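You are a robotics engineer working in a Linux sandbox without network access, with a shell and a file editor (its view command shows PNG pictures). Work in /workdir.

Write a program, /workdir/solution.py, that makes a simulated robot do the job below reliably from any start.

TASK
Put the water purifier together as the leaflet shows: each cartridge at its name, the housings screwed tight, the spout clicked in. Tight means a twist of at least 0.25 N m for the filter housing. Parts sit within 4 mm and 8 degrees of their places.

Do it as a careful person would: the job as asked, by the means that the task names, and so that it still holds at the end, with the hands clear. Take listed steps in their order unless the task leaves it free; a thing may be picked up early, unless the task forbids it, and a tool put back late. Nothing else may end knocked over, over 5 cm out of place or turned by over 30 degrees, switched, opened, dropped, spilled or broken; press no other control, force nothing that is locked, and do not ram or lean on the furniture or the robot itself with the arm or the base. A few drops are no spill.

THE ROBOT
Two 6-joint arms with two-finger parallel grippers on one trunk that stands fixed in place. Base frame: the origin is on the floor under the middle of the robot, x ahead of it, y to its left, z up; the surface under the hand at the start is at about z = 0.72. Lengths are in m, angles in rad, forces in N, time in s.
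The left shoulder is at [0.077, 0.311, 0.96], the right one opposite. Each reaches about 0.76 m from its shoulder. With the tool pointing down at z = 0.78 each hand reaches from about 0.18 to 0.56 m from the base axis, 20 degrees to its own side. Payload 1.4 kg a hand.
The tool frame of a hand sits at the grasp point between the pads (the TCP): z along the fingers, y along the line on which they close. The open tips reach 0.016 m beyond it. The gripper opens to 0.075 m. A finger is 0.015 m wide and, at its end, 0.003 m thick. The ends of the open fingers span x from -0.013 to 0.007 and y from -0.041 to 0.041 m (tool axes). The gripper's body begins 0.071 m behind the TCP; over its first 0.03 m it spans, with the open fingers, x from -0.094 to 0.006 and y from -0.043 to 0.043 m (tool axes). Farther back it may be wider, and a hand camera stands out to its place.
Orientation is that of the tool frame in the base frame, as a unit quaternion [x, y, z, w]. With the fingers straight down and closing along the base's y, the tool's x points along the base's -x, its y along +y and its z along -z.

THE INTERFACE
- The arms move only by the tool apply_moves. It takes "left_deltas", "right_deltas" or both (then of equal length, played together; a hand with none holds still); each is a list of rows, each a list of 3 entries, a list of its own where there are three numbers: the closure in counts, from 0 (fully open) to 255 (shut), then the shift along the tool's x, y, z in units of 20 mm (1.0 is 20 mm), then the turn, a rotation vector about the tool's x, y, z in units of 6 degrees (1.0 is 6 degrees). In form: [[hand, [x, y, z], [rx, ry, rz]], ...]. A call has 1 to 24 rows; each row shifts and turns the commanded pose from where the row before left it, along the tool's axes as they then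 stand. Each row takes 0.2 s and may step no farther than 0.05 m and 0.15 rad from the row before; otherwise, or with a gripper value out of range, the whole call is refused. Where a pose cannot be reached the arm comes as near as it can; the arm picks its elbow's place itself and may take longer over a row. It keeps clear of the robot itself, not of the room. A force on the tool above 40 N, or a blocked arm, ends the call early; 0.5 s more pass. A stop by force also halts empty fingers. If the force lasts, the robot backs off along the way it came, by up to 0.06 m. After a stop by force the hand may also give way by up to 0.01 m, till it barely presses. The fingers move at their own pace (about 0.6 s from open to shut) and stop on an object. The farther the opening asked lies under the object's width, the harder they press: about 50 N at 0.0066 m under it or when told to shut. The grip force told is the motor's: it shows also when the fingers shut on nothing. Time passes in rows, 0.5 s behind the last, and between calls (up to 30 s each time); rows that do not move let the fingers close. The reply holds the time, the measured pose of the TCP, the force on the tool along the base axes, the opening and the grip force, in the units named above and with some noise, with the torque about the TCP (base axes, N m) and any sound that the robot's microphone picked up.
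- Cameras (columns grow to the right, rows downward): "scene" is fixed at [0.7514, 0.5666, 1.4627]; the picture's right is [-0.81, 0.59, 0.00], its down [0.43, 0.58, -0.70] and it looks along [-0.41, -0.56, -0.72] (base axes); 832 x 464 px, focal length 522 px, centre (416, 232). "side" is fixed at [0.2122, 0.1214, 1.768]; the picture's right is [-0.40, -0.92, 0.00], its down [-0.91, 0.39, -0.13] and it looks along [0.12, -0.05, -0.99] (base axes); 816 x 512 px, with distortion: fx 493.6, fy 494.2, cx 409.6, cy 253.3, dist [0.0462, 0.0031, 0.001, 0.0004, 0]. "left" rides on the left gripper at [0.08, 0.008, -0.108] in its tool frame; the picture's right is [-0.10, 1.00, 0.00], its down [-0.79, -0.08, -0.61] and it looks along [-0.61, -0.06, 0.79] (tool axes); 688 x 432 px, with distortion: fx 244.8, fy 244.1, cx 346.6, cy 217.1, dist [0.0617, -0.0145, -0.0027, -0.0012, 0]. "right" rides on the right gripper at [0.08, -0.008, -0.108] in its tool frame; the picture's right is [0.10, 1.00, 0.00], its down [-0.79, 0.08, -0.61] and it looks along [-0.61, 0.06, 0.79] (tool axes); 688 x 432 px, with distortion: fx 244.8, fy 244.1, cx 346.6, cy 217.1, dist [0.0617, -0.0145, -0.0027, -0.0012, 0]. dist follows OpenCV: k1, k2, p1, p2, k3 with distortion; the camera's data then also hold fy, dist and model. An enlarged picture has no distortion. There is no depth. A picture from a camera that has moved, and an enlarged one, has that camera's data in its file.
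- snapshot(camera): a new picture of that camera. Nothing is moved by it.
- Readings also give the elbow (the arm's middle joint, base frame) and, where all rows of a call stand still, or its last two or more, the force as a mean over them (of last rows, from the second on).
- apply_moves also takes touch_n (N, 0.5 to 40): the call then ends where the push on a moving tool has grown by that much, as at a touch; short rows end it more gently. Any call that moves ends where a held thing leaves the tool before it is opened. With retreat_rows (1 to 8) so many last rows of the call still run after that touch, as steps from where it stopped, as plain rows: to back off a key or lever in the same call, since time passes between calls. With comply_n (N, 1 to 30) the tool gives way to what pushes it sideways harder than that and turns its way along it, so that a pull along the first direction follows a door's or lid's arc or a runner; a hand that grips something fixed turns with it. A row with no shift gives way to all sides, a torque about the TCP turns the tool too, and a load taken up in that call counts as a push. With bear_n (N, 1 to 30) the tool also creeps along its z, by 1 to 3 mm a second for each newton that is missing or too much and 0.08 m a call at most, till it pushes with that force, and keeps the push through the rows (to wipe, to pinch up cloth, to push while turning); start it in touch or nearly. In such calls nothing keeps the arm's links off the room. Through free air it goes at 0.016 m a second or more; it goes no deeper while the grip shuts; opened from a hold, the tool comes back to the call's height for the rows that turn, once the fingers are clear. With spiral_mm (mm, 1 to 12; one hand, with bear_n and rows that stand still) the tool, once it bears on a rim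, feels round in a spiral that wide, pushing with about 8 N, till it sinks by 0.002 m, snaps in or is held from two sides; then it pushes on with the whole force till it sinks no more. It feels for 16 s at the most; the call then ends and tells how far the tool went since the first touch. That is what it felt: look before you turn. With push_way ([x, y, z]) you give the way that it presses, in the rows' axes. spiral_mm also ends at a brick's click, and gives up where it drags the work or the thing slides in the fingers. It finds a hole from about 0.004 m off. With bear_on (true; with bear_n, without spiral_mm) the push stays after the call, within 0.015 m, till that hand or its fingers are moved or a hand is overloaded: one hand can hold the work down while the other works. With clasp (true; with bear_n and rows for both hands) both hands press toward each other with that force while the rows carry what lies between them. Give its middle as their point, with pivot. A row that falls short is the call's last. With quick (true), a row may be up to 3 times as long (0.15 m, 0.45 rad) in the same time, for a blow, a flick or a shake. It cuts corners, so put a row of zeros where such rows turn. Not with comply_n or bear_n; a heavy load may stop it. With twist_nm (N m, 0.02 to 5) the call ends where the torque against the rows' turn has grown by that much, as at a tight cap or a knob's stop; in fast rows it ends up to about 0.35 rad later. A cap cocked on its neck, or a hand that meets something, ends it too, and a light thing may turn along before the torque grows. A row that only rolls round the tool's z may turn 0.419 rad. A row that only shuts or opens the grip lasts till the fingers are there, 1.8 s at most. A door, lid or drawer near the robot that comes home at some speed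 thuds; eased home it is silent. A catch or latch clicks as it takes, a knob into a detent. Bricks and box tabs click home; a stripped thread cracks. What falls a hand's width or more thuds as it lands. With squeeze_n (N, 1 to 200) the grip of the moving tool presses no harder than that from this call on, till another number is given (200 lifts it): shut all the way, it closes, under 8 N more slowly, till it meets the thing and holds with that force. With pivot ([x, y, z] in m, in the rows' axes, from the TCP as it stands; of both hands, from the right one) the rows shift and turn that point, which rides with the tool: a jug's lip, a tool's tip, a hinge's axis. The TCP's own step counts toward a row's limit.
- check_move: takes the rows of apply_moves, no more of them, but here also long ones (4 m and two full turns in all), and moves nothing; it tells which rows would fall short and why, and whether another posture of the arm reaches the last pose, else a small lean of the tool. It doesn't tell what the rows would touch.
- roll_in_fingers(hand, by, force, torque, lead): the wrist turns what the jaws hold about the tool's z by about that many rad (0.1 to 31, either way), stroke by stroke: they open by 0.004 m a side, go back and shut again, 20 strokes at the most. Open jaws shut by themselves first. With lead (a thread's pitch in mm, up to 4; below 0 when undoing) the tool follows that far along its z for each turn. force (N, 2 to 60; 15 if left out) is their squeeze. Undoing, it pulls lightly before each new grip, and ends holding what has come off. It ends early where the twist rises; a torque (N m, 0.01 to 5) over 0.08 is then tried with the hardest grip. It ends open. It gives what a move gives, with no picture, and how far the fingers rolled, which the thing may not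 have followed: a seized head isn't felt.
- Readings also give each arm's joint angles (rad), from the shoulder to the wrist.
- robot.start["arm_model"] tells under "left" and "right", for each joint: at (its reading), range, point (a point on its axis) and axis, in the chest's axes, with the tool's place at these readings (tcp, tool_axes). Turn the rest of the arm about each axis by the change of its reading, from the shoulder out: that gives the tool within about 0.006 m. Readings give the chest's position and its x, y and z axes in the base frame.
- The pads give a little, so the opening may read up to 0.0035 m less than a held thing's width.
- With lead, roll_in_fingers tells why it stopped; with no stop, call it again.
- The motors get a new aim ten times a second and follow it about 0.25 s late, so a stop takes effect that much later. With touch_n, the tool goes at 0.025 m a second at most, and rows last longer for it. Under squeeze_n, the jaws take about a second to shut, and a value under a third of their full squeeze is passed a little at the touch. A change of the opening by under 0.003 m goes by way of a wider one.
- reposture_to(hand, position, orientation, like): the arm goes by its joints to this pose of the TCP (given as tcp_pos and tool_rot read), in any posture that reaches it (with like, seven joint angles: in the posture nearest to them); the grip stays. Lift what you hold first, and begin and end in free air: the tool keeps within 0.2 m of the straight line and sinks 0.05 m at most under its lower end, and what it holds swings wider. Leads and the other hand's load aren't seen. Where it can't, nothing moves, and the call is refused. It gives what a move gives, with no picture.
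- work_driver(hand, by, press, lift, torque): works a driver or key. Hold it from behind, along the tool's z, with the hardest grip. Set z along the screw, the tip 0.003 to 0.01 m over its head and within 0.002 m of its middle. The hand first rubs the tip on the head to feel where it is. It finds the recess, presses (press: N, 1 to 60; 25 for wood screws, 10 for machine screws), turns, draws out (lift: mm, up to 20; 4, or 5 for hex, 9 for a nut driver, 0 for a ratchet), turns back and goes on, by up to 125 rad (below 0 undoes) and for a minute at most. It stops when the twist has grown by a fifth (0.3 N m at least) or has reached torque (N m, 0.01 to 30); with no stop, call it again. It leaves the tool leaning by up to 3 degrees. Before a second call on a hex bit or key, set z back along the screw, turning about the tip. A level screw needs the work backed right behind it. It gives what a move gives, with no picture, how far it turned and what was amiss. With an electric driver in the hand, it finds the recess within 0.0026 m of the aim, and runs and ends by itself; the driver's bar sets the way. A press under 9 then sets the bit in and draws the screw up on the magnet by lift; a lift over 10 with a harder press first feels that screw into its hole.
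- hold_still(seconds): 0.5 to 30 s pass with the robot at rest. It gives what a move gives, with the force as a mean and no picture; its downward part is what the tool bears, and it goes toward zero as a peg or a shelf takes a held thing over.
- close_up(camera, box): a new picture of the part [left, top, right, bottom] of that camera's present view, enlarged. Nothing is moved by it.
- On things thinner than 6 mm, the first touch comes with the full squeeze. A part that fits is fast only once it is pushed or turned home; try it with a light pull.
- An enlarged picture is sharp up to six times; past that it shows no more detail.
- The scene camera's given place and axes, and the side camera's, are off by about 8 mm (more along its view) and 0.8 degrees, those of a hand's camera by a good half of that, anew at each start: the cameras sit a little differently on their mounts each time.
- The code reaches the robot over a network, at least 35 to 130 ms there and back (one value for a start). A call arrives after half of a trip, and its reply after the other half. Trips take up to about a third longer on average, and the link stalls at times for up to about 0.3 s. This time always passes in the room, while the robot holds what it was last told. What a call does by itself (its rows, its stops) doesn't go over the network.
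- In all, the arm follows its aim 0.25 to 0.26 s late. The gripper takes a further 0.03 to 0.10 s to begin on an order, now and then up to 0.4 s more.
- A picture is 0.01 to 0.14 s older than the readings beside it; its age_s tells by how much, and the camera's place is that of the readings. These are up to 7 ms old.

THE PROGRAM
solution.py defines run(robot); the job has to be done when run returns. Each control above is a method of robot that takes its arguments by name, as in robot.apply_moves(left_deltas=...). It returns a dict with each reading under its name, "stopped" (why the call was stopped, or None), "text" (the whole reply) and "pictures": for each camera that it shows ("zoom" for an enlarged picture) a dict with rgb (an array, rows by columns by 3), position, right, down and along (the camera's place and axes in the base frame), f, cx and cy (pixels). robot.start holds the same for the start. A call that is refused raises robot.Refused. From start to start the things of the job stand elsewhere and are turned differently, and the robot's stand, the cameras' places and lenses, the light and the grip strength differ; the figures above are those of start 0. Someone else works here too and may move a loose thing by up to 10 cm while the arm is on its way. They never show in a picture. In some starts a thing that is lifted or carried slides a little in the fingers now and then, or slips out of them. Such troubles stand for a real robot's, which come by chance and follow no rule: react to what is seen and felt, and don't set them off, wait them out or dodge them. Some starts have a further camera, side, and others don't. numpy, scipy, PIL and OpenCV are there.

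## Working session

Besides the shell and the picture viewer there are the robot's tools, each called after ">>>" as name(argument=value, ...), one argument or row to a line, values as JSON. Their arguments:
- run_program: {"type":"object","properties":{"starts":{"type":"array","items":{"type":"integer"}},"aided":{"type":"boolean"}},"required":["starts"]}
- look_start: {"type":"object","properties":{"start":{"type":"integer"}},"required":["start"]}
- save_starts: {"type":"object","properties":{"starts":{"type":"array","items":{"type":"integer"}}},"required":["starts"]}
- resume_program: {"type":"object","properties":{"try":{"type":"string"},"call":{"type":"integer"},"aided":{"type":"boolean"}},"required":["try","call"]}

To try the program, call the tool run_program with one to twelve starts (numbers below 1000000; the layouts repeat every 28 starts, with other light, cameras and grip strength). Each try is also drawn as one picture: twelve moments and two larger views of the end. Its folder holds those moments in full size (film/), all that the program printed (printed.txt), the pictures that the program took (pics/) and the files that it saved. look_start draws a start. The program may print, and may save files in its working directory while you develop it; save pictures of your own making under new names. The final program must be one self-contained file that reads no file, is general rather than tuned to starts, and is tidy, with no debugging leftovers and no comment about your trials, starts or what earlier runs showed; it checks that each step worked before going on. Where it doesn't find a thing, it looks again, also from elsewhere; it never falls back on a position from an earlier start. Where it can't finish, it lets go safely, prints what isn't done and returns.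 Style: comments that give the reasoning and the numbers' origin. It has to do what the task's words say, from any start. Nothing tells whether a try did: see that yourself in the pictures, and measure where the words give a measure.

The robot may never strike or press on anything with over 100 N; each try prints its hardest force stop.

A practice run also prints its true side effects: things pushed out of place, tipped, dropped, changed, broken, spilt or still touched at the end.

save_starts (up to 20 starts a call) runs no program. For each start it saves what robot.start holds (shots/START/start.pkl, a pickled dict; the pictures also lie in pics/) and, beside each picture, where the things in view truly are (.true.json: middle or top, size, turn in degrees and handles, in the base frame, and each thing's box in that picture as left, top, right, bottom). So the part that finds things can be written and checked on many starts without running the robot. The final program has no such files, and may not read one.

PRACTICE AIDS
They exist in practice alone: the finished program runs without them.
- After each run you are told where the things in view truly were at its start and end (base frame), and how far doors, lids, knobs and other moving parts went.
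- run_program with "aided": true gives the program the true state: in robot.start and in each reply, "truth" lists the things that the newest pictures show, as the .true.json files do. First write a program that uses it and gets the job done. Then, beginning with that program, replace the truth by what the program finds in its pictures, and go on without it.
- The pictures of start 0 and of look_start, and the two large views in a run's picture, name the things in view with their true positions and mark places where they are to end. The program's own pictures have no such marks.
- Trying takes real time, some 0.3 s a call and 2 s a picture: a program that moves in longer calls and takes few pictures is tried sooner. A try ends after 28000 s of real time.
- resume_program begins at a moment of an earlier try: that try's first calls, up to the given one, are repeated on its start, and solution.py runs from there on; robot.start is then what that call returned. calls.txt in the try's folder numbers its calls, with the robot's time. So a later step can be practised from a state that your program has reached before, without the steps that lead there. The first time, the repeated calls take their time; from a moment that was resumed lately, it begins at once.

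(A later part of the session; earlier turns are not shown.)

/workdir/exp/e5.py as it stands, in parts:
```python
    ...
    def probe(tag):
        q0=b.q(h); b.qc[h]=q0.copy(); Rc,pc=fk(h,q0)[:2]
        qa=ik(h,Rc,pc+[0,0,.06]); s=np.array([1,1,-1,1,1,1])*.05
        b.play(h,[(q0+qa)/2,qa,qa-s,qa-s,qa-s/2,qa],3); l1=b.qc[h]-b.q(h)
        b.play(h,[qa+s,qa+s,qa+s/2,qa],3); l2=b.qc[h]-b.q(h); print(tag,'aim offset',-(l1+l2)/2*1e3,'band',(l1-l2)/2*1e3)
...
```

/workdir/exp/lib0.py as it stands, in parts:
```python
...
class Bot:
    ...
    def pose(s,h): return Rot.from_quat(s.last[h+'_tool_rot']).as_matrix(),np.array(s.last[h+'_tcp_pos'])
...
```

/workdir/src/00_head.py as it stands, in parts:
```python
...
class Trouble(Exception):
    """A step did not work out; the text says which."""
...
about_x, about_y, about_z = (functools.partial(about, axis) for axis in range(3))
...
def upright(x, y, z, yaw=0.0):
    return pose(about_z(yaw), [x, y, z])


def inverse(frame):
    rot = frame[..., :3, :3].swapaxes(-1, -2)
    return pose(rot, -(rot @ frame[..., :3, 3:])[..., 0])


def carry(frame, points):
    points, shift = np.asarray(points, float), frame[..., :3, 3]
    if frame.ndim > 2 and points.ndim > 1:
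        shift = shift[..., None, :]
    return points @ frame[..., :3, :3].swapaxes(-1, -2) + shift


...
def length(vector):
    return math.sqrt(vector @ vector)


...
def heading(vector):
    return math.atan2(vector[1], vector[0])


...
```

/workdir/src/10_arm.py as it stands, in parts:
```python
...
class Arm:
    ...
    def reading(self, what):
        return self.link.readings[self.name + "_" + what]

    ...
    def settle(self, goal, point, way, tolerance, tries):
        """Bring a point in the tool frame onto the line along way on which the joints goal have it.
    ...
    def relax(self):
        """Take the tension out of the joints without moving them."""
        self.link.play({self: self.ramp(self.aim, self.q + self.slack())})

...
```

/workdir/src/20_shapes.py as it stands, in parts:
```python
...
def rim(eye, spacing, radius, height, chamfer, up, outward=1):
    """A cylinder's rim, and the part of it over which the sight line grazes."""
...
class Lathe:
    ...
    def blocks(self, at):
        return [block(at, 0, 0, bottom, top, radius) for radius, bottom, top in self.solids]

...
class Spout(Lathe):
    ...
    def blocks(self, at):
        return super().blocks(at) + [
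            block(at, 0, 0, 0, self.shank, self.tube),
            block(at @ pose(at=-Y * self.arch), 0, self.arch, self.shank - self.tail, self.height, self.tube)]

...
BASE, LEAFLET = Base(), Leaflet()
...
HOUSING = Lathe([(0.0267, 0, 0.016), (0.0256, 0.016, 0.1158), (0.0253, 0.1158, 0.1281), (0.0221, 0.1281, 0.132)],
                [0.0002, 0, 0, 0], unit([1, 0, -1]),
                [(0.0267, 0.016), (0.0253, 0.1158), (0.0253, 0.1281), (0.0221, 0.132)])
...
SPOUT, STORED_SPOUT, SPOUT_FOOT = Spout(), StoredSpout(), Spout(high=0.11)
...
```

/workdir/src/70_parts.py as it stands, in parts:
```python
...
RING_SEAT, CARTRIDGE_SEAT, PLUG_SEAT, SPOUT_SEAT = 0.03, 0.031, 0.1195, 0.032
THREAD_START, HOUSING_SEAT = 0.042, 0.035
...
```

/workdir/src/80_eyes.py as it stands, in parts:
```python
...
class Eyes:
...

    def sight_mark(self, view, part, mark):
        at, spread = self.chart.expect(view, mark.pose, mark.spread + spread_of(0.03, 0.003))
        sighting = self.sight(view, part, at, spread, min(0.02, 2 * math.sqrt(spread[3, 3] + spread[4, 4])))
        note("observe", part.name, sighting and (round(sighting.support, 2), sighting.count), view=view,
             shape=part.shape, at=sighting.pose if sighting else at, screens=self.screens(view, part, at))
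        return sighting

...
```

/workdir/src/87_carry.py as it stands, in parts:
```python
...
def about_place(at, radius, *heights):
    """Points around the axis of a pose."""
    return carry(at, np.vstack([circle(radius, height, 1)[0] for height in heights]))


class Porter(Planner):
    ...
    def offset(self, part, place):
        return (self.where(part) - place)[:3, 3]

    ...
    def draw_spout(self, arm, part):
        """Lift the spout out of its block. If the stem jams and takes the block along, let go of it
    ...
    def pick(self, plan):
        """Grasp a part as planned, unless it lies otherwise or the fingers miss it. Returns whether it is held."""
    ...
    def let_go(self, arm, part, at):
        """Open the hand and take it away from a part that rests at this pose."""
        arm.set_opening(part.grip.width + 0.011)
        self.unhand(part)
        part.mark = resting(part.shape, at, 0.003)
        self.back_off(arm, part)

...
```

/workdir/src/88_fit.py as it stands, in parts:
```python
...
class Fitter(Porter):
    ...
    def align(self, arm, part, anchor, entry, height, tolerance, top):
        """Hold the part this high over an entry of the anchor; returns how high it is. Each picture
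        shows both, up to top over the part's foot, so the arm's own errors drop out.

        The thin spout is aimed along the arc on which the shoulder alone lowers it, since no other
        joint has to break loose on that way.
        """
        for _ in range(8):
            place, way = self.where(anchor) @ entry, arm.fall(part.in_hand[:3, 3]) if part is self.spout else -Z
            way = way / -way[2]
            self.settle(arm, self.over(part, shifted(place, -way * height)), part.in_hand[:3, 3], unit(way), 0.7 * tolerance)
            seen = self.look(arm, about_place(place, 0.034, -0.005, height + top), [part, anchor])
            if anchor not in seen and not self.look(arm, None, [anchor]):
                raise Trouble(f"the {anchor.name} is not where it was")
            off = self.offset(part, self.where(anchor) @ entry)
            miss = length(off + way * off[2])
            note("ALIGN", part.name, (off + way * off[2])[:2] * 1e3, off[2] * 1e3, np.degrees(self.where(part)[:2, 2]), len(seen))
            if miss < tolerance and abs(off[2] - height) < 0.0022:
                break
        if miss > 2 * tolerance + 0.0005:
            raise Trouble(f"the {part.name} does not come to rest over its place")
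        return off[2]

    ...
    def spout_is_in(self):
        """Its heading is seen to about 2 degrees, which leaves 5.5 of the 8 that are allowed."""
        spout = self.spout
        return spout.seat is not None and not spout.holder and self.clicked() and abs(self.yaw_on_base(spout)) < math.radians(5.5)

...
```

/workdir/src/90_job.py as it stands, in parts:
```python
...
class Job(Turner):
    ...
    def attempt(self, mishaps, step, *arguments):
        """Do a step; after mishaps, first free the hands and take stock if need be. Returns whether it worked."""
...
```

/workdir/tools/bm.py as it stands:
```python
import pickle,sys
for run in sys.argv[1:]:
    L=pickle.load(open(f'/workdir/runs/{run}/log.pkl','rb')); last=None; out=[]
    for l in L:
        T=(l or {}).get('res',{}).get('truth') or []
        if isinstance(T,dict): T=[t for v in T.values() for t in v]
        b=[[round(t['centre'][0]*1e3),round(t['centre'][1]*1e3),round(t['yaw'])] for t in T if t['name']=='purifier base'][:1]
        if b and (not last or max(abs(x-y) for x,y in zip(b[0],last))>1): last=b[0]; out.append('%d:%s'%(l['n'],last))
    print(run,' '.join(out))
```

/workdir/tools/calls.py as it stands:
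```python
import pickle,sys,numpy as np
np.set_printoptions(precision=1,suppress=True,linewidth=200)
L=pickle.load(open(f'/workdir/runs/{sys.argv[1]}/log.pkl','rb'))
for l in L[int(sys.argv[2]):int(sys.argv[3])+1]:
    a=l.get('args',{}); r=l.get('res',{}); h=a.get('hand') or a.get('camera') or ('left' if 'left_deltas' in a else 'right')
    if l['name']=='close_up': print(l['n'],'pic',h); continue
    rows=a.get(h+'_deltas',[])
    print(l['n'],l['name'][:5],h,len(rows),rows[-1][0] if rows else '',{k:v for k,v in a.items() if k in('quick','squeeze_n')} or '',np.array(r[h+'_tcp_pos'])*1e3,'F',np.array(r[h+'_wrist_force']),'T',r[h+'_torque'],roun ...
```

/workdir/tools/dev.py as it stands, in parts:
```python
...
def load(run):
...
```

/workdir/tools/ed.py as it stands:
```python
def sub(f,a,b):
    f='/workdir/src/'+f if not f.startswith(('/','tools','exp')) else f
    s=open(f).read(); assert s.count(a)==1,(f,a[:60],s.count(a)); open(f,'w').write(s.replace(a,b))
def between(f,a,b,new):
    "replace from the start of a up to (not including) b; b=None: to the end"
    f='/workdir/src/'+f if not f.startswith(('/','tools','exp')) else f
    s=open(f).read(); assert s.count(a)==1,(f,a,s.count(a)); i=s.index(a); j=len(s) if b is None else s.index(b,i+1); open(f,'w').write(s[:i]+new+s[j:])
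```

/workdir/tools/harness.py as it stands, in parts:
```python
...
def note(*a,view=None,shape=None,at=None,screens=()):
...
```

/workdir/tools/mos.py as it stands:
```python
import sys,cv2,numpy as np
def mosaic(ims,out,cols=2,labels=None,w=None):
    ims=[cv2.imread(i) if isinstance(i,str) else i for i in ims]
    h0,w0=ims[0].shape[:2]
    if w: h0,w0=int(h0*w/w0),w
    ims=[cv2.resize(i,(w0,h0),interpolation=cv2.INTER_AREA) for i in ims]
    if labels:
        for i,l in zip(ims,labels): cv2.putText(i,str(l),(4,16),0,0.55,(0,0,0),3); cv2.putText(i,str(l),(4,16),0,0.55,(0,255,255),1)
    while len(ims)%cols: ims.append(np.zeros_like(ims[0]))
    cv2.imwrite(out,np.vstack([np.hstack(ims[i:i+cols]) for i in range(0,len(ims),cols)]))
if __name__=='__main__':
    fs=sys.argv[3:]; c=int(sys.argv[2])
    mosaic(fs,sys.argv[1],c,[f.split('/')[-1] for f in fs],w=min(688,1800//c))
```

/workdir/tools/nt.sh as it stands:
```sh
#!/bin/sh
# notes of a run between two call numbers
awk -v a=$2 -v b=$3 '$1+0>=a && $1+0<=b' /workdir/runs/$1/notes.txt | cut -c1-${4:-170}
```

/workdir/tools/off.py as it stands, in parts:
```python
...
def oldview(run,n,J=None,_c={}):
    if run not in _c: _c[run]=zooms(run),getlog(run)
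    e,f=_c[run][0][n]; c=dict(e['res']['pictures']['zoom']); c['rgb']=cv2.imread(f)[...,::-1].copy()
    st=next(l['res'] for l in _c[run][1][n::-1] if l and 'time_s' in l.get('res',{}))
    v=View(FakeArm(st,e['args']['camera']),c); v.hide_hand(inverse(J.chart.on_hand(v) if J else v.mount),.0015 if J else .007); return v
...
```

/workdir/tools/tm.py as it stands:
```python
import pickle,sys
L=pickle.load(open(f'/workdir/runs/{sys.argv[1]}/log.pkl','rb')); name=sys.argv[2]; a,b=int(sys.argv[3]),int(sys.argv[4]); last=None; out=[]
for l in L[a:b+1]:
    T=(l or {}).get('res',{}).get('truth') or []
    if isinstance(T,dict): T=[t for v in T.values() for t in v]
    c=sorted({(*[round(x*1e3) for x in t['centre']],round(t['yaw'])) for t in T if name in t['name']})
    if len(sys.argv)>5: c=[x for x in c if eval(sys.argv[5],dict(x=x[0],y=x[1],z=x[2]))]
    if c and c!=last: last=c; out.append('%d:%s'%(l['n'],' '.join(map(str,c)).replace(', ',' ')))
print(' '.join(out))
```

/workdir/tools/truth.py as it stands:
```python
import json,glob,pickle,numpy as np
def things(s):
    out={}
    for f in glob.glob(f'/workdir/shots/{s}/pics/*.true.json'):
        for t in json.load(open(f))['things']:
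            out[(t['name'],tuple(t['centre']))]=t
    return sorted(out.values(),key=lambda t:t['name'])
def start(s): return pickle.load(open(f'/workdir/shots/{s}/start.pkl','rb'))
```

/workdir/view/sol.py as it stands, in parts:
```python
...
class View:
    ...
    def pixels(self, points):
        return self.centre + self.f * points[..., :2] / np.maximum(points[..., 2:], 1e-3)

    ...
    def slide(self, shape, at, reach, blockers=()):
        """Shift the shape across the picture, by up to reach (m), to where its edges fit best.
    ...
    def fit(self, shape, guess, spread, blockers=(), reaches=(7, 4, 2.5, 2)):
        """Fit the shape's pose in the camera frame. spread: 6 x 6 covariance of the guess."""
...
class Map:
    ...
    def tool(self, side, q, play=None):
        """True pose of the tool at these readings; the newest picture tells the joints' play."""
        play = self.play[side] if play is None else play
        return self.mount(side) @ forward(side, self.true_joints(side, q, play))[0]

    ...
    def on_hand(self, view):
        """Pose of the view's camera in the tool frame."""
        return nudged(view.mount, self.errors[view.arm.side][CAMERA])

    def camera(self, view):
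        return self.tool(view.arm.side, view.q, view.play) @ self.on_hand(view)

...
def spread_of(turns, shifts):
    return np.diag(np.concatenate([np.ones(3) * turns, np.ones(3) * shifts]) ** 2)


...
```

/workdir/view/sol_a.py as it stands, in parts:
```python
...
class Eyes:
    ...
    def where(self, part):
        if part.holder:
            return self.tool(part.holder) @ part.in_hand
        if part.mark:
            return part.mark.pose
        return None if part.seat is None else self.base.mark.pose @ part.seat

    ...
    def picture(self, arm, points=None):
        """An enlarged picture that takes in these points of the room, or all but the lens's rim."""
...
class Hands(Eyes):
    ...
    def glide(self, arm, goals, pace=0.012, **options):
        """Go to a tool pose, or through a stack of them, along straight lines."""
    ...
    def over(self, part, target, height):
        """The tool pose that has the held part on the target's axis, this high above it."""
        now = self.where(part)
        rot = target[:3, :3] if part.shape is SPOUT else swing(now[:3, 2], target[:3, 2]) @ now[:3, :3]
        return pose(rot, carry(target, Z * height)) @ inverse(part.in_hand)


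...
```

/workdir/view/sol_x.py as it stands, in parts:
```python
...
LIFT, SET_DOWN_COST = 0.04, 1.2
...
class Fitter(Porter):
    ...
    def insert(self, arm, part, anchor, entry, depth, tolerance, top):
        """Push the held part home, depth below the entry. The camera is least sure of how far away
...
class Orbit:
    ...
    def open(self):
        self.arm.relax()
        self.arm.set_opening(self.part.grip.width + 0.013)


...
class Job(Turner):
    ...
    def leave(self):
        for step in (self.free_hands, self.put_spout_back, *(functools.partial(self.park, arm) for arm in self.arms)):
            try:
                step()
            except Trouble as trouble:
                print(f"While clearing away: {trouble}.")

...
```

```bash
cd /workdir; python3 - <<'E'
import glob,json,math,numpy as np
for d in sorted(glob.glob('shots/*'),key=lambda s:int(s.split('/')[1])):
    T={}
    for f in glob.glob(d+'/**/*.true.json',recursive=True):
        j=json.load(open(f)); j=j if isinstance(j,list) else j.get('things',j)
        for t in j: T[t['name']]=t
    if 'housing board' in T and 'purifier spout' in T:
        b,s=T['housing board'],T['purifier spout']; y=math.radians(s['yaw']); v=np.subtract(b['centre'],s['centre'])[:2]
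        print(d,np.round([v@[math.cos(y),math.sin(y)],v@[-math.sin(y),math.cos(y)]-.0255],3),b['size'],b['yaw']-s['yaw'],s['centre'])
E
```

```text
shots/0 [-0.05   0.073] [0.18, 0.27, 0.032] 0.0 [0.315, -0.342, 0.834]
shots/3 [-0.05   0.072] [0.18, 0.27, 0.032] 0.0 [0.361, -0.351, 0.834]
shots/6 [-0.05   0.073] [0.18, 0.27, 0.032] 0.0 [0.38, -0.334, 0.834]
shots/7 [-0.05   0.072] [0.18, 0.27, 0.032] 0.0 [0.297, -0.447, 0.834]
shots/8 [-0.05   0.073] [0.18, 0.27, 0.032] 0.0 [0.348, -0.322, 0.834]
shots/9 [-0.05   0.073] [0.18, 0.27, 0.032] 0.0 [0.424, -0.471, 0.834]
shots/10 [-0.051  0.072] [0.18, 0.27, 0.032] 1.0 [0.273, -0.305, 0.834]
shots/11 [-0.05   0.073] [0.18, 0.27, 0.032] 0.0 [0.273, -0.496, 0.834]
shots/13 [-0.05   0.072] [0.18, 0.27, 0.032] 0.0 [0.27, -0.452, 0.834]
shots/30 [-0.05   0.073] [0.18, 0.27, 0.032] 0.0 [0.387, -0.46, 0.834]
shots/33 [-0.05   0.073] [0.18, 0.27, 0.032] 0.0 [0.364, -0.35, 0.834]
shots/34 [-0.049  0.072] [0.18, 0.27, 0.032] 0.0 [0.381, -0.333, 0.834]
shots/35 [-0.051  0.072] [0.18, 0.27, 0.032] 0.0 [0.297, -0.448, 0.834]
shots/36 [-0.05   0.073] [0.18, 0.27, 0.032] 0.0 [0.348, -0.322, 0.834]
shots/37 [-0.05   0.073] [0.18, 0.27, 0.032] 0.0 [0.424, -0.471, 0.834]
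shots/38 [-0.051  0.072] [0.18, 0.27, 0.032] 1.0 [0.273, -0.305, 0.834]
shots/39 [-0.05   0.073] [0.18, 0.27, 0.032] 0.0 [0.273, -0.497, 0.834]
shots/41 [-0.05   0.072] [0.18, 0.27, 0.032] 0.0 [0.27, -0.452, 0.834]
```

```bash
cd /workdir; export OMP_NUM_THREADS=1; python3 - <<'E'
import sys; sys.path.insert(0,'tools')
from ed import *
between('87_carry.py','    def draw_spout(','    def pick(self, plan):','''    def draw_spout(self, arm, part):
        """Lift the spout out of its block, which stands near a corner of a light board.

        Tilted away from the board's middle, the spout jams in its hole and lifts the board, so it is
        first leant the other way. If the block has come along all the same, the strip of wood in
        front of the spout's foot looks as it did before the lift.
        """
        def strip(view, at, margin):
            facing = about_z(heading(-self.offset(part, self.tool(arm) @ self.chart.on_hand(view))))
            x, y = np.meshgrid(np.arange(12 - margin, 36 + margin), np.arange(-30 - margin, 31 + margin))
            points = np.stack([x, y, 0 * x], -1) @ facing.T / 1000 + at[:3, 3] + Z * STORED_SPOUT.deep
            return view.probe(view.pixels(carry(inverse(self.chart.camera(view)), points)), 1.5)

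        leant = upright(*part.origin[:3, 3], heading(part.origin[:3, 0])) @ pose(about_x(-0.01) @ about_y(-0.007))
        self.glide(arm, self.over(part, leant), 0.002)
        for _ in range(3):
            at = self.where(part)
            wood = strip(self.picture(arm, about_place(at, 0.05, 0, 0.02)), at, 0)
            self.lift(arm, part, LIFT)
            view = self.picture(arm, about_place(self.where(part), 0.06, -LIFT, 0.02))
            stayed, came = (cv2.matchTemplate(strip(view, place, 4), wood, cv2.TM_CCOEFF_NORMED).max()
                            for place in (at, self.where(part)))
            note("BLOCK stayed", stayed, "came", came, np.array(arm.reading("wrist_force")))
            if came < max(stayed, 0.7):
                return
            self.glide(arm, self.over(part, leant), 0.004)
            arm.relax()
        self.let_go(arm, part, self.where(part))
        raise Trouble("the spout sticks in its block")

''')
E
cat > exp/wedge.py <<'E'
def body(J):
    J.attempt(0,J.survey)
    for n in BASE.necks: J.fixtures+=HOUSING.blocks(J.base.mark.pose@upright(*n,HOUSING_SEAT))
    U=Job.lift; count=[0]; provoke=J.base.mark.pose[1,3]>0.03
    def lift(s,arm,part,least=0):
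        count[0]+=1
        if count[0]<=provoke:
            note('PROVOKE')
            s.glide(arm,part.origin@pose(about_x(0.045)@about_y(0.02))@inverse(part.in_hand),0.002)
        U(s,arm,part,least)
    Job.lift=lift
    for k in range(3):
        if not J.spout_is_in(): J.attempt(k,J.put_spout,upright(*BASE.socket,SPOUT_SEAT))
    J.leave(); print('in',J.spout_is_in())
    for t in _NOTES:
        if 'BLOCK' in t or 'PROVOKE' in t or 'PLAN' in t or 'YAW' in t: print(t)
E
sh tools/nt.sh 033_start66 36 177 150 | grep -v "surprise\|observe base" | cut -c1-150 | head -90;  python3 tools/tm.py 033_start66 spout 20 177; sh tools/nt.sh 033_start38 60 177 150 | grep "ALIGN\|YAW"
```

```text
36 BLOCK stayed 0.01317 came 0.1726 [ 0.5  0.9 -3.7]
36 travel right 1 2 1 [0.49  0.027 0.941]
40 held spout (0.91 241 2.6 [-3.2  9.   5.3 -2.4  0.6  0. ])
53 settle [-9.  -9.1 -8.7] -> [-8.2 -8.9 -4. ] [-1.2  1.2 -0. ] 12
54 held spout (0.86 220 3 [ 0.2  4.  -0.2  0.3 -0.  -0.1])
54 ALIGN spout [ -8.5 -11. ] -1.645 [1.2 1.1] 2
67 settle [-10.9 -12.1  -6.9] -> [ -9.8 -10.7  -4.1] [-1.3  1.8  0.1] 12
68 held spout (0.88 225 3.1 [ 0.   3.2  0.   0.5 -0.  -0.2])
68 ALIGN spout [ -8.8 -10.7] -1.26 [1.9 1.4] 2
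81 settle [-11.2 -11.4  -8.8] -> [-11.1 -10.8  -4.6] [-1.   1.6 -0.1] 12
82 held spout (0.89 229 2.8 [-0.002  0.181  0.076  0.324 -0.055 -0.273])
82 ALIGN spout [-9.7 -9.9] -1.264 [1.6 0.9] 2
95 settle [-10.1 -12.7  -7.9] -> [ -9.9 -11.3  -4.8] [-1.3  1.9 -0.6] 12
96 held spout (0.85 218 2.9 [-0.5  1.9  0.7 -0.1  0.2 -0.4])
96 ALIGN spout [ -9.2 -10.6] -1.632 [2.1 1.4] 2
109 settle [-10.8 -12.3 -10.1] -> [-10.7 -10.4  -5. ] [-0.9  1.6 -0.2] 12
110 held spout (0.86 222 3 [ 0.8  2.1 -1.   0.3 -0.6 -0.2])
110 ALIGN spout [-9.6 -9.6] -2.597 [1.7 1. ] 2
123 settle [-11.4 -12.3  -7.9] -> [-10.9 -10.6  -4.6] [-1.3  2.  -0.7] 12
124 held spout (0.87 223 2.7 [-0.4  3.   0.2  0.6  0.3 -0.2])
124 ALIGN spout [ -9.6 -10.2] -1.302 [2.  1.3] 2
137 settle [-10.8 -12.   -7.7] -> [-11.1 -10.5  -5.6] [-1.1  1.7  0.1] 12
138 held spout (0.87 222 2.9 [-0.45  -0.451  0.841  0.049  0.209  0.341])
138 ALIGN spout [-9.5 -9.3] -3.544 [1.8 1.1] 2
151 settle [-11.4 -11.8  -8.8] -> [-10.5 -10.5  -4. ] [-1.2  1.9 -0.3] 12
152 held spout (0.87 228 2.9 [ 0.4  3.5 -0.7  0.3  0.  -0.4])
152 ALIGN spout [-10.1  -9.9] -1.196 [2.1 1.3] 2
152 TROUBLE the spout does not come to rest over its place
152 wall 382 robot 360
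153 PLAN spout 4.101 right 30 True [0.494 0.033 0.752] 0 1 0
153 travel right 1 1 1 [0.492 0.031 0.941]
157 held spout (0.84 224 2.9 [-0.005  0.335  0.363  0.184 -0.072 -0.152])
164 settle [-2.7 -2.6 -1.9] -> [ 0.015 -0.041  0.567] [-0.106 -0.054 -0.037] 6
165 held spout (0.87 234 3 [ 0.5  0.7 -1.  -0.1 -0.   0.2])
165 ALIGN spout [-0.447 -0.159] 3.663 [-0.029  0.149] 2
167 PUSH spout 0.012 [  0.2  -0.1 -10.7] [2.1 1.1 1.9]
168 PUSH spout 0.0189 [ -0.2   0.3 -17.8] [1.6 1.1 3.2]
169 SOUND (heard: snap)
169 CLICK 4 True [ 4.3  1.4 10.7]
172 travel right 1 2 1 [ 0.3 -0.4  1. ]
173 travel left 1 1 1 [0.4 0.1 1. ]
175 observe spout (0.75 216)
175 examine spout ((0.7471 1 0 -36)) 1 [0.493 0.032 0.872] [0. 0. 1.]
175 SITS spout [ 0.9  0.4 -2. ] [-0.234 -0.353] 1.09
175 SPOUT YAW 0.1608
175 wall 442 robot 419
175 travel left 1 1 1 [0.3 0.4 1. ]
176 wall 446 robot 423
20:(273 -305 834 -102) 31:(274 -305 834 -102) 32:(275 -302 834 -108) 34:(271 -303 834 -107) 35:(267 -303 874 -107) 37:(481 16 884 -41) 38:(481 16 885 -41) 41:(475 15 864 -41) 44:(475 15 865 -41) 45:(475 15 866 -41) 46:(475 15 868 -41) 48:(475 15 869 -41) 55:(476 16 869 -41) 57:(476 16 870 -41) 69:(475 17 865 -41) 72:(474 16 866 -41) 73:(474 16 867 -41) 75:(474 16 868 -41) 76:(474 16 869 -41) 78:(474 16 870 -41) 83:(476 16 868 -41) 85:(476 16 869 -41) 89:(476 17 869 -41) 91:(475 17 869 -41) 95:(475 17 870 -41) 97:(475 17 863 -42) 99:(474 17 865 -42) 101:(474 17 867 -42) 102:(474 17 868 -42) 108:(474 17 869 -42) 111:(475 17 868 -42) 113:(475 17 869 -42) 119:(475 17 870 -42) 125:(474 17 866 -42) 131:(474 17 867 -42) 136:(474 17 868 -42) 139:(474 18 868 -43) 142:(474 18 869 -43) 148:(474 18 870 -43) 153:(476 19 883 -43) 154:(484 25 897 -41) 158:(480 23 871 -41) 159:(482 26 872 -41) 160:(480 25 871 -41) 162:(483 27 878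 -41) 163:(481 25 874 -41) 164:(482 26 874 -41) 166:(482 26 869 -41) 167:(482 26 861 -41) 168:(482 26 855 -41) 169:(482 25 853 -41) 171:(482 24 853 -41) 172:(482 23 853 -41)
73 ALIGN spout [-0.5 -2.3] 2.266 [0.557 0.757] 2
79 ALIGN spout [-0.133  0.192] 2.664 [0.444 0.337] 2
89 ALIGN spout [-1.   0.5] 4.795 [-0.28   0.106] 2
94 ALIGN spout [ 0.392 -0.745] 1.202 [-0.151  0.507] 2
96 ALIGN spout [ 0.242 -0.913] 1.316 [-0.075  0.488] 2
100 ALIGN spout [ 0.416 -0.174] 1.106 [-0.149  0.401] 2
110 SPOUT YAW 2.06
```

```bash
cd /workdir; python3 tools/tm.py 033_start38 spout 50 62; ls runs/033_start66/fit_*; python3 tools/mos.py view/a.png 2 runs/033_start66/fit_00{28,29,40}.jpg runs/033_start66/fit_017*.jpg runs/033_start38/fit_0110.jpg 2>&1 | tail -1; python3 - <<'E'
import pickle,numpy as np
L=pickle.load(open('/workdir/runs/033_start66/log.pkl','rb'))
for n in list(range(35,48))+list(range(152,166)):
    r=L[n].get('res',{})
    if 'time_s' in r: print(n,L[n]['name'][:5],len(L[n]['args'].get('right_deltas',[])),r['right_joint angles'],r['right_tcp_pos'],r['right_wrist_force'])
E
```

```text
50:(273 -305 834 -102) 58:(271 -306 834 -102) 59:(264 -306 875 -102) 61:(479 10 887 -33)
runs/033_start66/fit_0018.jpg
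runs/033_start66/fit_0020.jpg
runs/033_start66/fit_0022.jpg
runs/033_start66/fit_0024.jpg
runs/033_start66/fit_0029.jpg
runs/033_start66/fit_0039.jpg
runs/033_start66/fit_0040.jpg
runs/033_start66/fit_0054.jpg
runs/033_start66/fit_0068.jpg
runs/033_start66/fit_0082.jpg
runs/033_start66/fit_0096.jpg
runs/033_start66/fit_0110.jpg
runs/033_start66/fit_0124.jpg
runs/033_start66/fit_0138.jpg
runs/033_start66/fit_0152.jpg
runs/033_start66/fit_0156.jpg
runs/033_start66/fit_0157.jpg
runs/033_start66/fit_0165.jpg
runs/033_start66/fit_0175.jpg
AttributeError: 'NoneType' object has no attribute 'shape'
35 apply 10 [-0.058, -0.593, 0.0, 2.527, 0.576, 1.609, 0.194] [0.29, -0.3111, 0.9287] [0.5, 0.9, -3.7]
37 apply 17 [0.628, 0.827, 0.0, 0.883, 0.887, 1.379, -0.236] [0.4946, 0.0422, 0.9372] [-7.3, -6.1, -4.1]
38 repos 0 [0.627, 0.829, 0.0, 0.876, 0.892, 1.381, -0.236] [0.4954, 0.0415, 0.9383] [0.4, 0.8, 0.5]
41 apply 4 [0.632, 0.794, 0.0, 1.012, 0.787, 1.375, -0.227] [0.4892, 0.0423, 0.9198] [8.2, 4.0, 0.7]
42 apply 5 [0.632, 0.789, 0.0, 1.023, 0.778, 1.375, -0.229] [0.489, 0.042, 0.9199] [7.6, 3.9, -0.3]
43 apply 5 [0.632, 0.787, 0.0, 1.023, 0.778, 1.375, -0.229] [0.489, 0.042, 0.9203] [2.2, 1.1, -2.2]
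44 apply 5 [0.632, 0.784, 0.0, 1.025, 0.778, 1.375, -0.229] [0.4892, 0.0421, 0.9215] [5.7, 3.3, 0.4]
45 apply 5 [0.632, 0.782, 0.0, 1.025, 0.778, 1.375, -0.229] [0.4892, 0.0418, 0.9223] [3.1, 2.3, -2.8]
46 apply 5 [0.632, 0.777, 0.0, 1.028, 0.778, 1.374, -0.229] [0.489, 0.0415, 0.9244] [6.0, 2.4, -1.1]
47 apply 5 [0.63, 0.778, 0.0, 1.03, 0.777, 1.374, -0.229] [0.4886, 0.0414, 0.9233] [-0.5, -0.6, -2.0]
153 apply 6 [0.634, 0.787, 0.0, 0.967, 0.822, 1.384, -0.194] [0.4901, 0.044, 0.9359] [-6.6, -5.5, -4.0]
154 apply 5 [0.637, 0.855, 0.0, 0.785, 0.932, 1.381, -0.222] [0.4973, 0.051, 0.9508] [-7.7, -6.3, -3.0]
155 repos 0 [0.635, 0.857, 0.0, 0.78, 0.935, 1.382, -0.222] [0.4984, 0.0504, 0.9514] [1.5, 1.1, 0.3]
158 apply 6 [0.637, 0.791, 0.0, 1.002, 0.763, 1.377, -0.216] [0.4937, 0.0489, 0.9274] [7.4, 5.0, 2.2]
159 apply 2 [0.637, 0.791, 0.0, 1.007, 0.749, 1.374, -0.216] [0.4951, 0.0505, 0.927] [0.4, 0.4, -1.1]
160 apply 2 [0.637, 0.791, 0.0, 1.007, 0.757, 1.374, -0.216] [0.4935, 0.0496, 0.9265] [0.8, 0.5, -0.8]
161 apply 2 [0.637, 0.791, 0.0, 1.007, 0.757, 1.374, -0.216] [0.4935, 0.0499, 0.9266] [1.7, 0.7, -0.9]
162 apply 2 [0.637, 0.778, 0.0, 1.007, 0.747, 1.375, -0.216] [0.496, 0.0505, 0.9333] [2.4, 1.6, -0.4]
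163 apply 2 [0.637, 0.784, 0.0, 1.009, 0.752, 1.375, -0.216] [0.4946, 0.0497, 0.9296] [-2.6, -1.4, -2.1]
164 apply 2 [0.637, 0.785, 0.0, 1.007, 0.752, 1.375, -0.216] [0.4951, 0.0502, 0.93] [3.8, 1.6, -0.6]
```

```bash
cd /workdir; python3 tools/mos.py view/a.png 2 runs/033_start66/fit_00{29,40}.jpg runs/033_start66/fit_0175.jpg runs/033_start38/fit_0110.jpg; sh tools/nt.sh 033_start66 25 40 150;  sh tools/nt.sh 033_start66 170 176 150; cat src/84_survey.py | sed -n '/def examine/,/^    def [a-z_]*(self.*):$/p' | head -50; sed -n '/def peer/,/return/p' src/84_survey.py
```

```text
29 observe spout (0.62 185)
29 examine spout ((0.6247 1 1 -163)) 1 [ 0.284 -0.319  0.855] [-0.021 -0.002  1.   ]
29 observe spout (0.78 216)
29 examine spout ((0.7794 1 1 -103)) 1 [ 0.285 -0.317  0.855] [-0.019  0.009  1.   ]
29 observe spout (0.79 218)
29   surprise 2.4 shift [-1.8  1.4  1.6]
31 settle [0.863 0.067 0.451] -> [0.863 0.067 0.451] [-0.16  -0.156  0.181] 0
32 gripped spout 0.0079 46.9
33 PROVOKE
36 BLOCK stayed 0.01317 came 0.1726 [ 0.5  0.9 -3.7]
36 travel right 1 2 1 [0.49  0.027 0.941]
39 observe base (0.95 156)
39   surprise 4.8 shift [-0.1  7.8  3.5]
40 held spout (0.91 241 2.6 [-3.2  9.   5.3 -2.4  0.6  0. ])
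172 travel right 1 2 1 [ 0.3 -0.4  1. ]
173 travel left 1 1 1 [0.4 0.1 1. ]
175 observe base (0.86 152)
175   surprise 3.8 shift [-1.3 -4.  -2.4]
175 observe spout (0.75 216)
175 examine spout ((0.7471 1 0 -36)) 1 [0.493 0.032 0.872] [0. 0. 1.]
175 SITS spout [ 0.9  0.4 -2. ] [-0.234 -0.353] 1.09
175 SPOUT YAW 0.1608
175 wall 442 robot 419
175 travel left 1 1 1 [0.3 0.4 1. ]
176 wall 446 robot 423
    def examine(self, views, part, poses):
        """Of these poses, the one that the views bear out best: the share of its outline that was
        found, a landmark for it, and the sightings."""
        shown = self.plainest(views, part, poses[0], 5)
        # A fit finds few of the chrome arch's edges, so the rough agreement tells the spout's heading better.
        tried, most = [], 1 if part is self.spout else 4
        unlike = 0.1 if part.shape is RING else 0.5
        for at in sorted(poses, key=lambda at: -self.agreement(shown[:5 - most // 2], part, at) - stands(at)):
            if len(tried) < most and all(length(difference(at, mark.pose)[:3]) > unlike for _, mark, _ in tried):
                mark = resting(part.shape, at, 0.006)
                fits = [(weight, view, self.sight_mark(view, part, mark)) for weight, view, _ in shown]
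                share = sum(weight * fit.support for weight, _, fit in fits if fit) / (sum(one[0] for one in shown) + 1)
                tried.append((share, mark, [(view, fit) for _, view, fit in fits if fit]))
        note("examine", part.name, [(one[0], len(one[2]), round(math.degrees(math.acos(min(1, one[1].pose[2, 2])))), round(math.degrees(heading(one[1].pose[:3, 0])))) for one in tried], len(shown), carry(poses[0], part.shape.middle), poses[0][:3, 2])
        # Most parts stand, so it takes clear evidence to believe that one has tipped over.
        return max(tried, key=lambda one: one[0] + 0.08 * stands(one[1].pose))

    def confirm(self, views, part, places):
    def peer(self, points, earlier=()):
        """An enlarged picture of some points, from the lookout that is nearest and most unlike the earlier views."""
        middle = points.mean(0)
        sights = [unit(middle - self.chart.camera(view)[:3, 3]) for view in earlier]
        choices = []
        for arm in self.arms:
            lens, tools = self.lenses[arm], np.array([lookout(arm.side, *stop) for stop in LOOKOUTS])
            cameras = tools @ self.chart.on_hand(lens)
            local = carry(inverse(cameras), points)
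            # The fingers fill the lower half of the picture.
            outside = np.maximum(abs(lens.pixels(local) / lens.size - [0.5, 0.26]) - [0.33, 0.2], 0).sum(2).mean(1)
            sight = middle - cameras[:, :3, 3]
            unlike = np.min([np.full(len(tools), 0.7)] + [np.linalg.norm(unit(sight) - old, axis=1) for old in sights], 0)
            costs = np.linalg.norm(sight, axis=1) - 0.3 * unlike + 3 * outside
            costs[leeway(self.chart.joints(arm.side, tools)) < 0.1] = np.inf
            choices.append((costs.min(), arm, tools[costs.argmin()]))
        _, arm, tool = min(choices, key=lambda choice: choice[0])
        self.make_room(arm)
        self.travel(arm, tool)
        return self.picture(arm, widened(points, 0.03))
```

View /workdir/view/a.png

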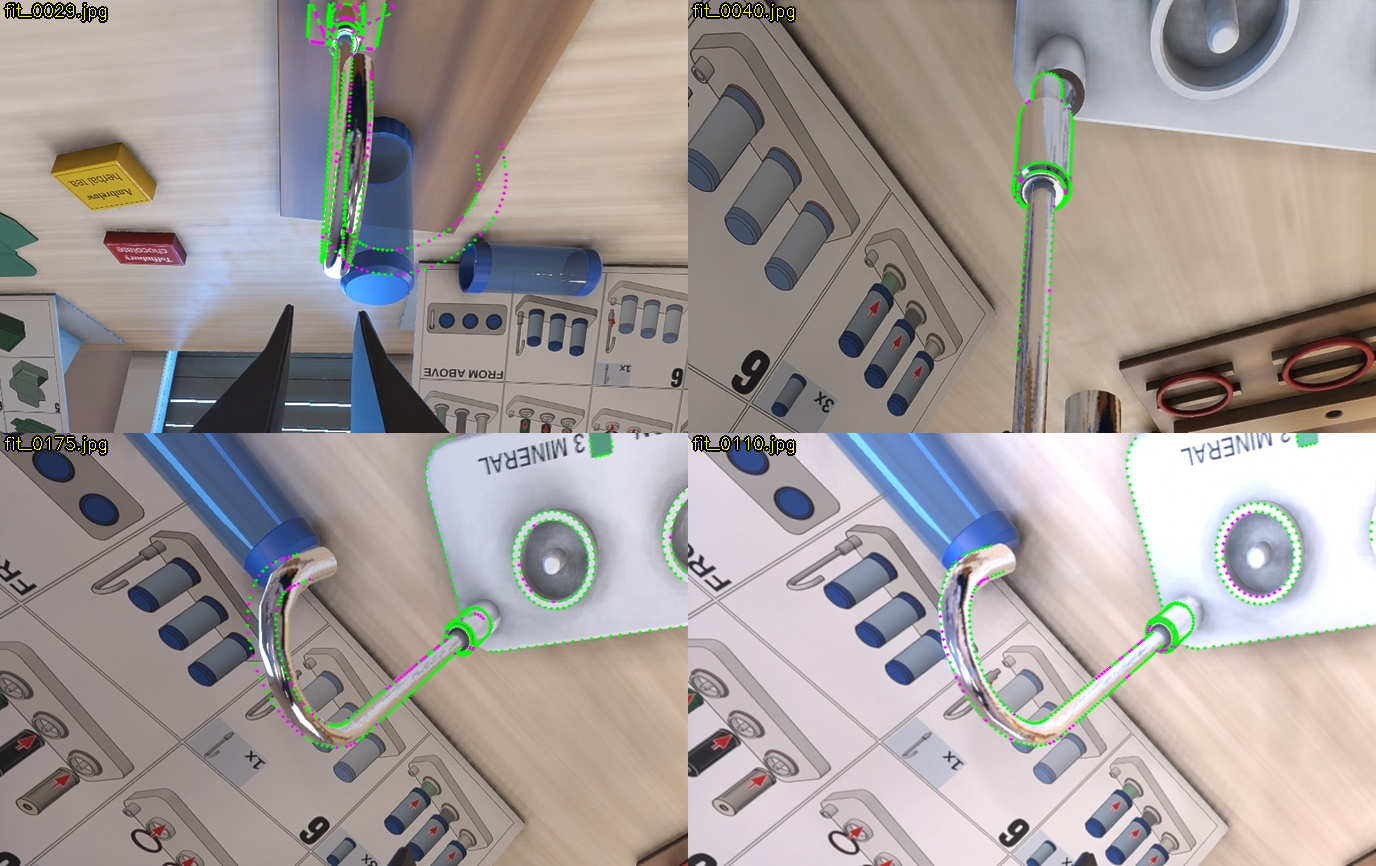

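```bash
cd /workdir; export OMP_NUM_THREADS=1; cat > tools/yaws.py <<'E'
import pickle,sys,glob,re
for d in sorted(sum([glob.glob(f'/workdir/runs/{a}_*') for a in sys.argv[1:]],[])):
    try: L=pickle.load(open(d+'/log.pkl','rb')); N=open(d+'/notes.txt').read().split('\n')
    except Exception: continue
    def yaw(n,name):
        for l in L[n::-1]:
            T=(l or {}).get('res',{}).get('truth') or []
            if isinstance(T,dict): T=[t for v in T.values() for t in v]
            for t in T:
                if t['name']==name: return t['yaw']
    for t in N:
        if 'PLAN spout' in t: p=t.split()
        if 'gripped spout' in t:
            n=int(t.split()[0]); g=yaw(n,'purifier spout') and yaw(n,'purifier spout')-yaw(n-4,'purifier spout')
        if 'SPOUT YAW' in t:
            n=int(t.split()[0]); a,b=yaw(n,'purifier spout'),yaw(n,'purifier base')
            print(d[-11:],n,'lean',p[5],'want',p[-3],'grip turned',g,'seen',t.split()[-1],'true',a is not None and (a-b+180)%360-180)
E
python3 tools/yaws.py 029 030 031 032 033
cat > /tmp/v4.py <<'E'
import sys; sys.path.insert(0,'/workdir/tools')
from off import *
for d in sorted(sum([glob.glob(f'runs/{a}_*') for a in sys.argv[1:]],[])):
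    run=d[5:]; F=pickle.load(open(d+'/fits.pkl','rb'))
    for t in open(d+'/notes.txt'):
        if 'SPOUT YAW' in t:
            n,_,at=[f for f in F if f[0]<=int(t.split()[0]) and 'observe spout' in f[1]][-1]
            v=oldview(run,n); out=[]
            for a in range(-12,13,2):
                g=at@pose(about_z(math.radians(a)))
                f=v.fit(SPOUT,g,spread_of(0.02,0.002))
                out.append('%d>%.1f:%.2f/%.2f'%(a,math.degrees(heading((inverse(at)@f.pose)[:3,0])),f.support,v.slide(SPOUT,f.pose,0.0003)[1]))
            print(run,n,t.split()[-1],' '.join(out))
E
python3 /tmp/v4.py 033
```

```text
/030_start0 748 lean 25 want 0.752] grip turned -1.0 seen -17.21 true -17.0
/030_start0 761 lean 25 want 0.752] grip turned 0.0 seen -6.978 true -16.0
/030_start0 780 lean 25 want 0.752] grip turned 6.0 seen -10.53 true -9.0
/030_start0 794 lean 25 want 0.752] grip turned -3.0 seen 5.655 true -12.0
/030_start0 808 lean 25 want 0.752] grip turned 0.0 seen -1.186 true -12.0
030_start10 862 lean 25 want 0.752] grip turned 0.0 seen -15.37 true -15.0
030_start10 879 lean 25 want 0.752] grip turned 0.0 seen -5.067 true -15.0
030_start10 887 lean 25 want 0.752] grip turned 0.0 seen -5.067 true -15.0
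030_start10 910 lean 25 want 0.752] grip turned 0.0 seen -5.067 true -13.0
030_start10 924 lean 25 want 0.752] grip turned 4.0 seen -3.192 true -4.0
030_start12 860 lean 20 want 0.752] grip turned -1.0 seen -0.2345 true 0.0
/030_start2 738 lean 20 want 0.752] grip turned -1.0 seen 59 true 58.0
/030_start2 760 lean 20 want 0.752] grip turned 0.0 seen 9.133 true 41.0
/030_start2 768 lean 20 want 0.752] grip turned 0.0 seen 9.133 true 41.0
/030_start2 832 lean 20 want 0.752] grip turned 0.0 seen 9.133 true 41.0
/030_start2 895 lean 20 want 0.752] grip turned 0.0 seen 9.133 true 41.0
/030_start2 960 lean 20 want 0.752] grip turned 0.0 seen 9.133 true 23.0
/030_start3 845 lean 20 want 0.752] grip turned 1.0 seen 75.08 true 76.0
/030_start3 861 lean 20 want 0.752] grip turned 0.0 seen 75.08 true 76.0
/030_start3 925 lean 20 want 0.752] grip turned 0.0 seen 75.08 true 76.0
/030_start3 989 lean 20 want 0.752] grip turned 0.0 seen 75.08 true 76.0
/030_start3 1053 lean 20 want 0.752] grip turned 0.0 seen 75.08 true 76.0
/030_start4 911 lean 20 want 0.753] grip turned -1.0 seen -0.7583 true -1.0
/030_start5 645 lean 20 want 0.752] grip turned 1.0 seen -105.9 true -106.0
/030_start5 665 lean 20 want 0.752] grip turned 0.0 seen -2.115 true -45.0
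/030_start5 712 lean 20 want 0.752] grip turned 0.0 seen -2.115 true -45.0
/030_start5 726 lean 20 want 0.752] grip turned -320.0 seen -2.042 true -4.0
/030_start7 892 lean 20 want 0.752] grip turned 1.0 seen 0.8678 true 3.0
/030_start8 890 lean 20 want 0.752] grip turned -1.0 seen 0.6704 true -4.0
/030_start9 1131 lean 20 want 0.752] grip turned -1.0 seen 44.44 true 44.0
/030_start9 1151 lean 20 want 0.752] grip turned 0.0 seen 11.15 true 44.0
/030_start9 1160 lean 20 want 0.752] grip turned 0.0 seen 11.15 true 44.0
031_start28 720 lean 25 want -20 grip turned 0.0 seen -20.29 true -20.0
031_start28 759 lean 20 want 0 grip turned 0.0 seen 0.1218 true 0.0
031_start29 819 lean 20 want 0 grip turned 0.0 seen -3.368 true -3.0
031_start30 712 lean 20 want 90 grip turned -1.0 seen 89.11 true 88.0
031_start32 736 lean 20 want 0 grip turned -1.0 seen 0.118 true -1.0
031_start33 813 lean 20 want -130 grip turned 1.0 seen -129.4 true -129.0
031_start33 840 lean 10 want 0 grip turned 0.0 seen 0.2231 true 0.0
031_start34 797 lean 20 want 0 grip turned -1.0 seen -1.701 true 0.0
031_start36 764 lean 20 want 0 grip turned 0.0 seen -0.9951 true -1.0
031_start37 928 lean 20 want 50 grip turned -2.0 seen 49.4 true 49.0
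031_start37 969 lean 10 want 0 grip turned 0.0 seen 0.3508 true 0.0
031_start39 719 lean 20 want 0 grip turned -1.0 seen -0.6419 true 0.0
032_start30 739 lean 25 want -130 grip turned -1.0 seen -130.6 true -130.0
032_start30 776 lean 10 want 0 grip turned 0.0 seen -1.522 true -1.0
032_start31 764 lean 25 want 100 grip turned 1.0 seen 99.98 true 101.0
032_start31 807 lean 25 want 0 grip turned 0.0 seen 0.9465 true 1.0
032_start34 755 lean 25 want 0 grip turned -1.0 seen 2.452 true 1.0
032_start34 846 lean 25 want 0 grip turned 1.0 seen 0.6999 true 0.0
032_start41 896 lean 25 want -110 grip turned 0.0 seen -110 true -110.0
032_start41 927 lean 10 want 0 grip turned 0.0 seen 0.0646 true -1.0
032_start56 768 lean 25 want -20 grip turned -1.0 seen -20.2 true -20.0
032_start56 797 lean 20 want 0 grip turned 0.0 seen -0.7129 true 0.0
032_start57 934 lean 25 want 0 grip turned -1.0 seen -2.331 true -4.0
032_start61 724 lean 25 want -130 grip turned 1.0 seen -130 true -130.0
032_start61 761 lean 10 want 0 grip turned 0.0 seen 0.5915 true 1.0
032_start67 851 lean 25 want 0 grip turned 0.0 seen 0.002338 true 0.0
032_start68 886 lean 25 want 0 grip turned 1.0 seen -0.8005 true 2.0
032_start91 725 lean 25 want 0 grip turned 1.0 seen 0.835 true 5.0
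033_start38 110 lean 30 want 0 grip turned 0.0 seen 2.06 true 2.0
033_start60 115 lean 20 want 0 grip turned 2.0 seen 0.9375 true 1.0
033_start62 136 lean 25 want 0 grip turned 0.0 seen 0.1968 true 0.0
033_start65 190 lean 25 want -150 grip turned -1.0 seen -149.7 true -150.0
033_start65 292 lean 10 want 0 grip turned 0.0 seen -1.135 true -1.0
033_start66 175 lean 30 want 0 grip turned -6.0 seen 0.1608 true -7.0
033_start38 110 2.06 -12>-12.2:0.71/0.77 -10>-10.2:0.70/0.80 -8>-8.0:0.72/0.82 -6>-5.7:0.72/0.83 -4>-3.6:0.75/0.82 -2>-1.6:0.76/0.85 0>0.0:0.78/0.90 2>2.7:0.75/0.88 4>4.5:0.73/0.85 6>6.0:0.69/0.84 8>8.6:0.71/0.83 10>10.1:0.74/0.81 12>13.3:0.71/0.81
033_start60 115 0.9375 -12>-11.9:0.75/0.81 -10>-9.8:0.79/0.86 -8>-8.0:0.76/0.86 -6>-6.1:0.79/0.84 -4>-3.8:0.76/0.83 -2>-2.3:0.76/0.84 0>0.0:0.88/0.93 2>1.7:0.83/0.92 4>4.7:0.79/0.84 6>7.3:0.79/0.82 8>8.4:0.76/0.80 10>10.0:0.75/0.80 12>11.5:0.74/0.78
033_start62 136 0.1968 -12>-11.9:0.73/0.82 -10>-10.0:0.74/0.82 -8>-8.3:0.71/0.82 -6>-6.9:0.73/0.82 -4>-4.2:0.73/0.85 -2>-0.8:0.78/0.89 0>-0.1:0.80/0.90 2>2.8:0.81/0.89 4>3.8:0.78/0.88 6>5.6:0.77/0.85 8>9.1:0.74/0.81 10>9.9:0.74/0.81 12>12.7:0.70/0.80
033_start65 190 -149.7 -12>-11.5:0.60/0.74 -10>-9.9:0.62/0.73 -8>-7.4:0.69/0.77 -6>-6.1:0.65/0.79 -4>-3.6:0.67/0.80 -2>-2.9:0.69/0.92 0>-0.2:0.82/0.95 2>1.1:0.73/0.93 4>3.5:0.69/0.83 6>5.5:0.68/0.82 8>8.0:0.65/0.80 10>9.1:0.69/0.80 12>11.3:0.60/0.77
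033_start65 292 -1.135 -12>-12.1:0.61/0.70 -10>-11.0:0.60/0.71 -8>-8.1:0.60/0.73 -6>-6.5:0.62/0.73 -4>-4.1:0.66/0.80 -2>-2.5:0.68/0.83 0>0.0:0.74/0.84 2>0.7:0.75/0.88 4>4.4:0.67/0.81 6>6.9:0.61/0.80 8>8.7:0.63/0.80 10>11.4:0.62/0.76 12>12.6:0.58/0.72
033_start66 175 0.1608 -12>-12.8:0.69/0.82 -10>-10.0:0.70/0.84 -8>-7.2:0.75/0.90 -6>-6.0:0.77/0.91 -4>-3.8:0.72/0.92 -2>-1.9:0.75/0.89 0>0.2:0.71/0.87 2>3.1:0.73/0.85 4>3.6:0.71/0.83 6>5.7:0.71/0.83 8>8.4:0.72/0.84 10>9.9:0.72/0.85 12>12.1:0.71/0.85
```

```bash
cd /workdir; export OMP_NUM_THREADS=1; python3 - <<'E'
import sys; sys.path.insert(0,'tools')
from ed import *
sub('88_fit.py','''            way = way / -way[2]
''','''            way = way / -way[2]
            if length(self.offset(part, place)[:2]) > 0.006:
                # Coming down on a slant, it could catch on the outside of the rim.
                self.settle(arm, self.over(part, place, height + 0.015), part.in_hand[:3, 3], Z, 0.003, 2)
''')
sub('80_eyes.py','''min(0.02, 2 * math.sqrt(spread[3, 3] + spread[4, 4])))
''','''min(0.02, 2 * math.sqrt(spread[3, 3] + spread[4, 4])))
        if sighting and part is self.spout:
            sighting = self.sight_arch(view, part, sighting)
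''')
sub('80_eyes.py','''    def sight_mark(self''','''    def sight_arch(self, view, part, rough):
        """A fit clings to the reflections along the chrome arch, so all headings within 14 degrees are tried."""
        screens = self.screens(view, part, rough.pose)
        fits = [view.fit(part.shape, at, spread_of(0.02, 0.002), screens)
                for at in rough.pose @ pose(about_z(np.radians(np.arange(-14, 15, 2))))]
        best = max(filter(None, fits + [rough]), key=lambda fit: fit.support + view.slide(part.shape, fit.pose, 0.0003, screens)[1])
        note("arch", math.degrees(heading((inverse(rough.pose) @ best.pose)[:3, 0])), rough.support, best.support)
        return best

    def sight_mark(self''')
E
sh tools/nt.sh 032_start57 150 200 170 | grep -v surprise;  python3 tools/calls.py 032_start57 183 190; python3 tools/bm.py 032_start57
```

```text
162 settle [-1.7  0.8  0. ] -> [-2.6 -0.4  0.7] [ 0.404 -0.364 -0.019] 12
163 held seal ring (0.93 117 1.7 [-0.9 -3.8  2.2  0.   0.  -0.2])
163 observe base None
164 observe base None
164 TROUBLE the base is not where it was
164 wall 520 robot 402
164 ===== fit the seal ring at neck 1 265.4
165 PLAN seal ring 2.901 left 40 False [0.4   0.008 0.72 ] -2 1 0
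165 travel left 1 2 2 [0.393 0.009 0.776]
169 held seal ring (0.97 117 1.6 [ 0.1 -2.4 -1.2 -0.1 -1.5 -0.1])
171 set down seal ring [-0.1 -0.9  3.9] [-4.6  5.   8.8]
174 PLAN seal ring 2.811 left 40 True [ 0.215 -0.114  0.766] 0 1 0
174 travel left 1 1 1 [0.374 0.012 0.762]
177 observe seal ring (0.9 130)
184 settle [-3.6  1.7  2.9] -> [-3.4  2.   2.9] [ 0.933  0.18  -0.842] 5
185 STOPPED apply_moves stopped in row 1 (left hand): the force on the tool passed its limit at 40 N (the readings are from after the stop); the commanded pose is now the
187 TROUBLE stopped in row 1 (left hand): the force on the tool passed its limit at 40 N (the readings are from after the stop); the commanded pose is now the measured on
187 wall 575 robot 451
187 ===== fit the seal ring at neck 1 306.6
189 travel left 6 6 1 [0.3 0.4 1. ]
183 apply left 5 14  [395.2   9.2 734.1] F [-7.5  6.  14.8] T [-0.45, 0.21, -0.29] 70.1  
184 apply left 5 14  [395.2   9.2 734.1] F [-9.4  6.4 15. ] T [-0.43, 0.26, -0.31] 70.1  
185 apply left 2 255 {'squeeze_n': 45} [398.    4.7 734.6] F [-1.5  1.3  3.7] T [-0.08, -0.05, 0.04] 55.3  stopped in row 1 (left hand): the force on the tool passed i
186 repos left 0   [397.8   4.4 734.8] F [-0.3 -0.6 -1. ] T [0.0, -0.03, 0.04] 55.4  
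187 repos right 0   [ 301.1 -418.8 1010.2] F [0.3 0.5 0.3] T [0.01, 0.02, -0.02] 66.3  
188 apply left 1 255  [397.6   4.  734.9] F [-0.4 -0.8 -0.4] T [0.05, -0.01, 0.0] 54.3  
189 apply left 2 26 {'squeeze_n': 200} [397.7   4.  734.9] F [-0.5  0.7 -0.2] T [-0.04, -0.02, -0.01] 67.7  
190 apply left 22 26  [ 312.2  411.5 1009.5] F [-0.4 -0.9 -2.9] T [0.1, -0.07, 0.09] 67.7  
032_start57 0:[313, -122, 1]
```

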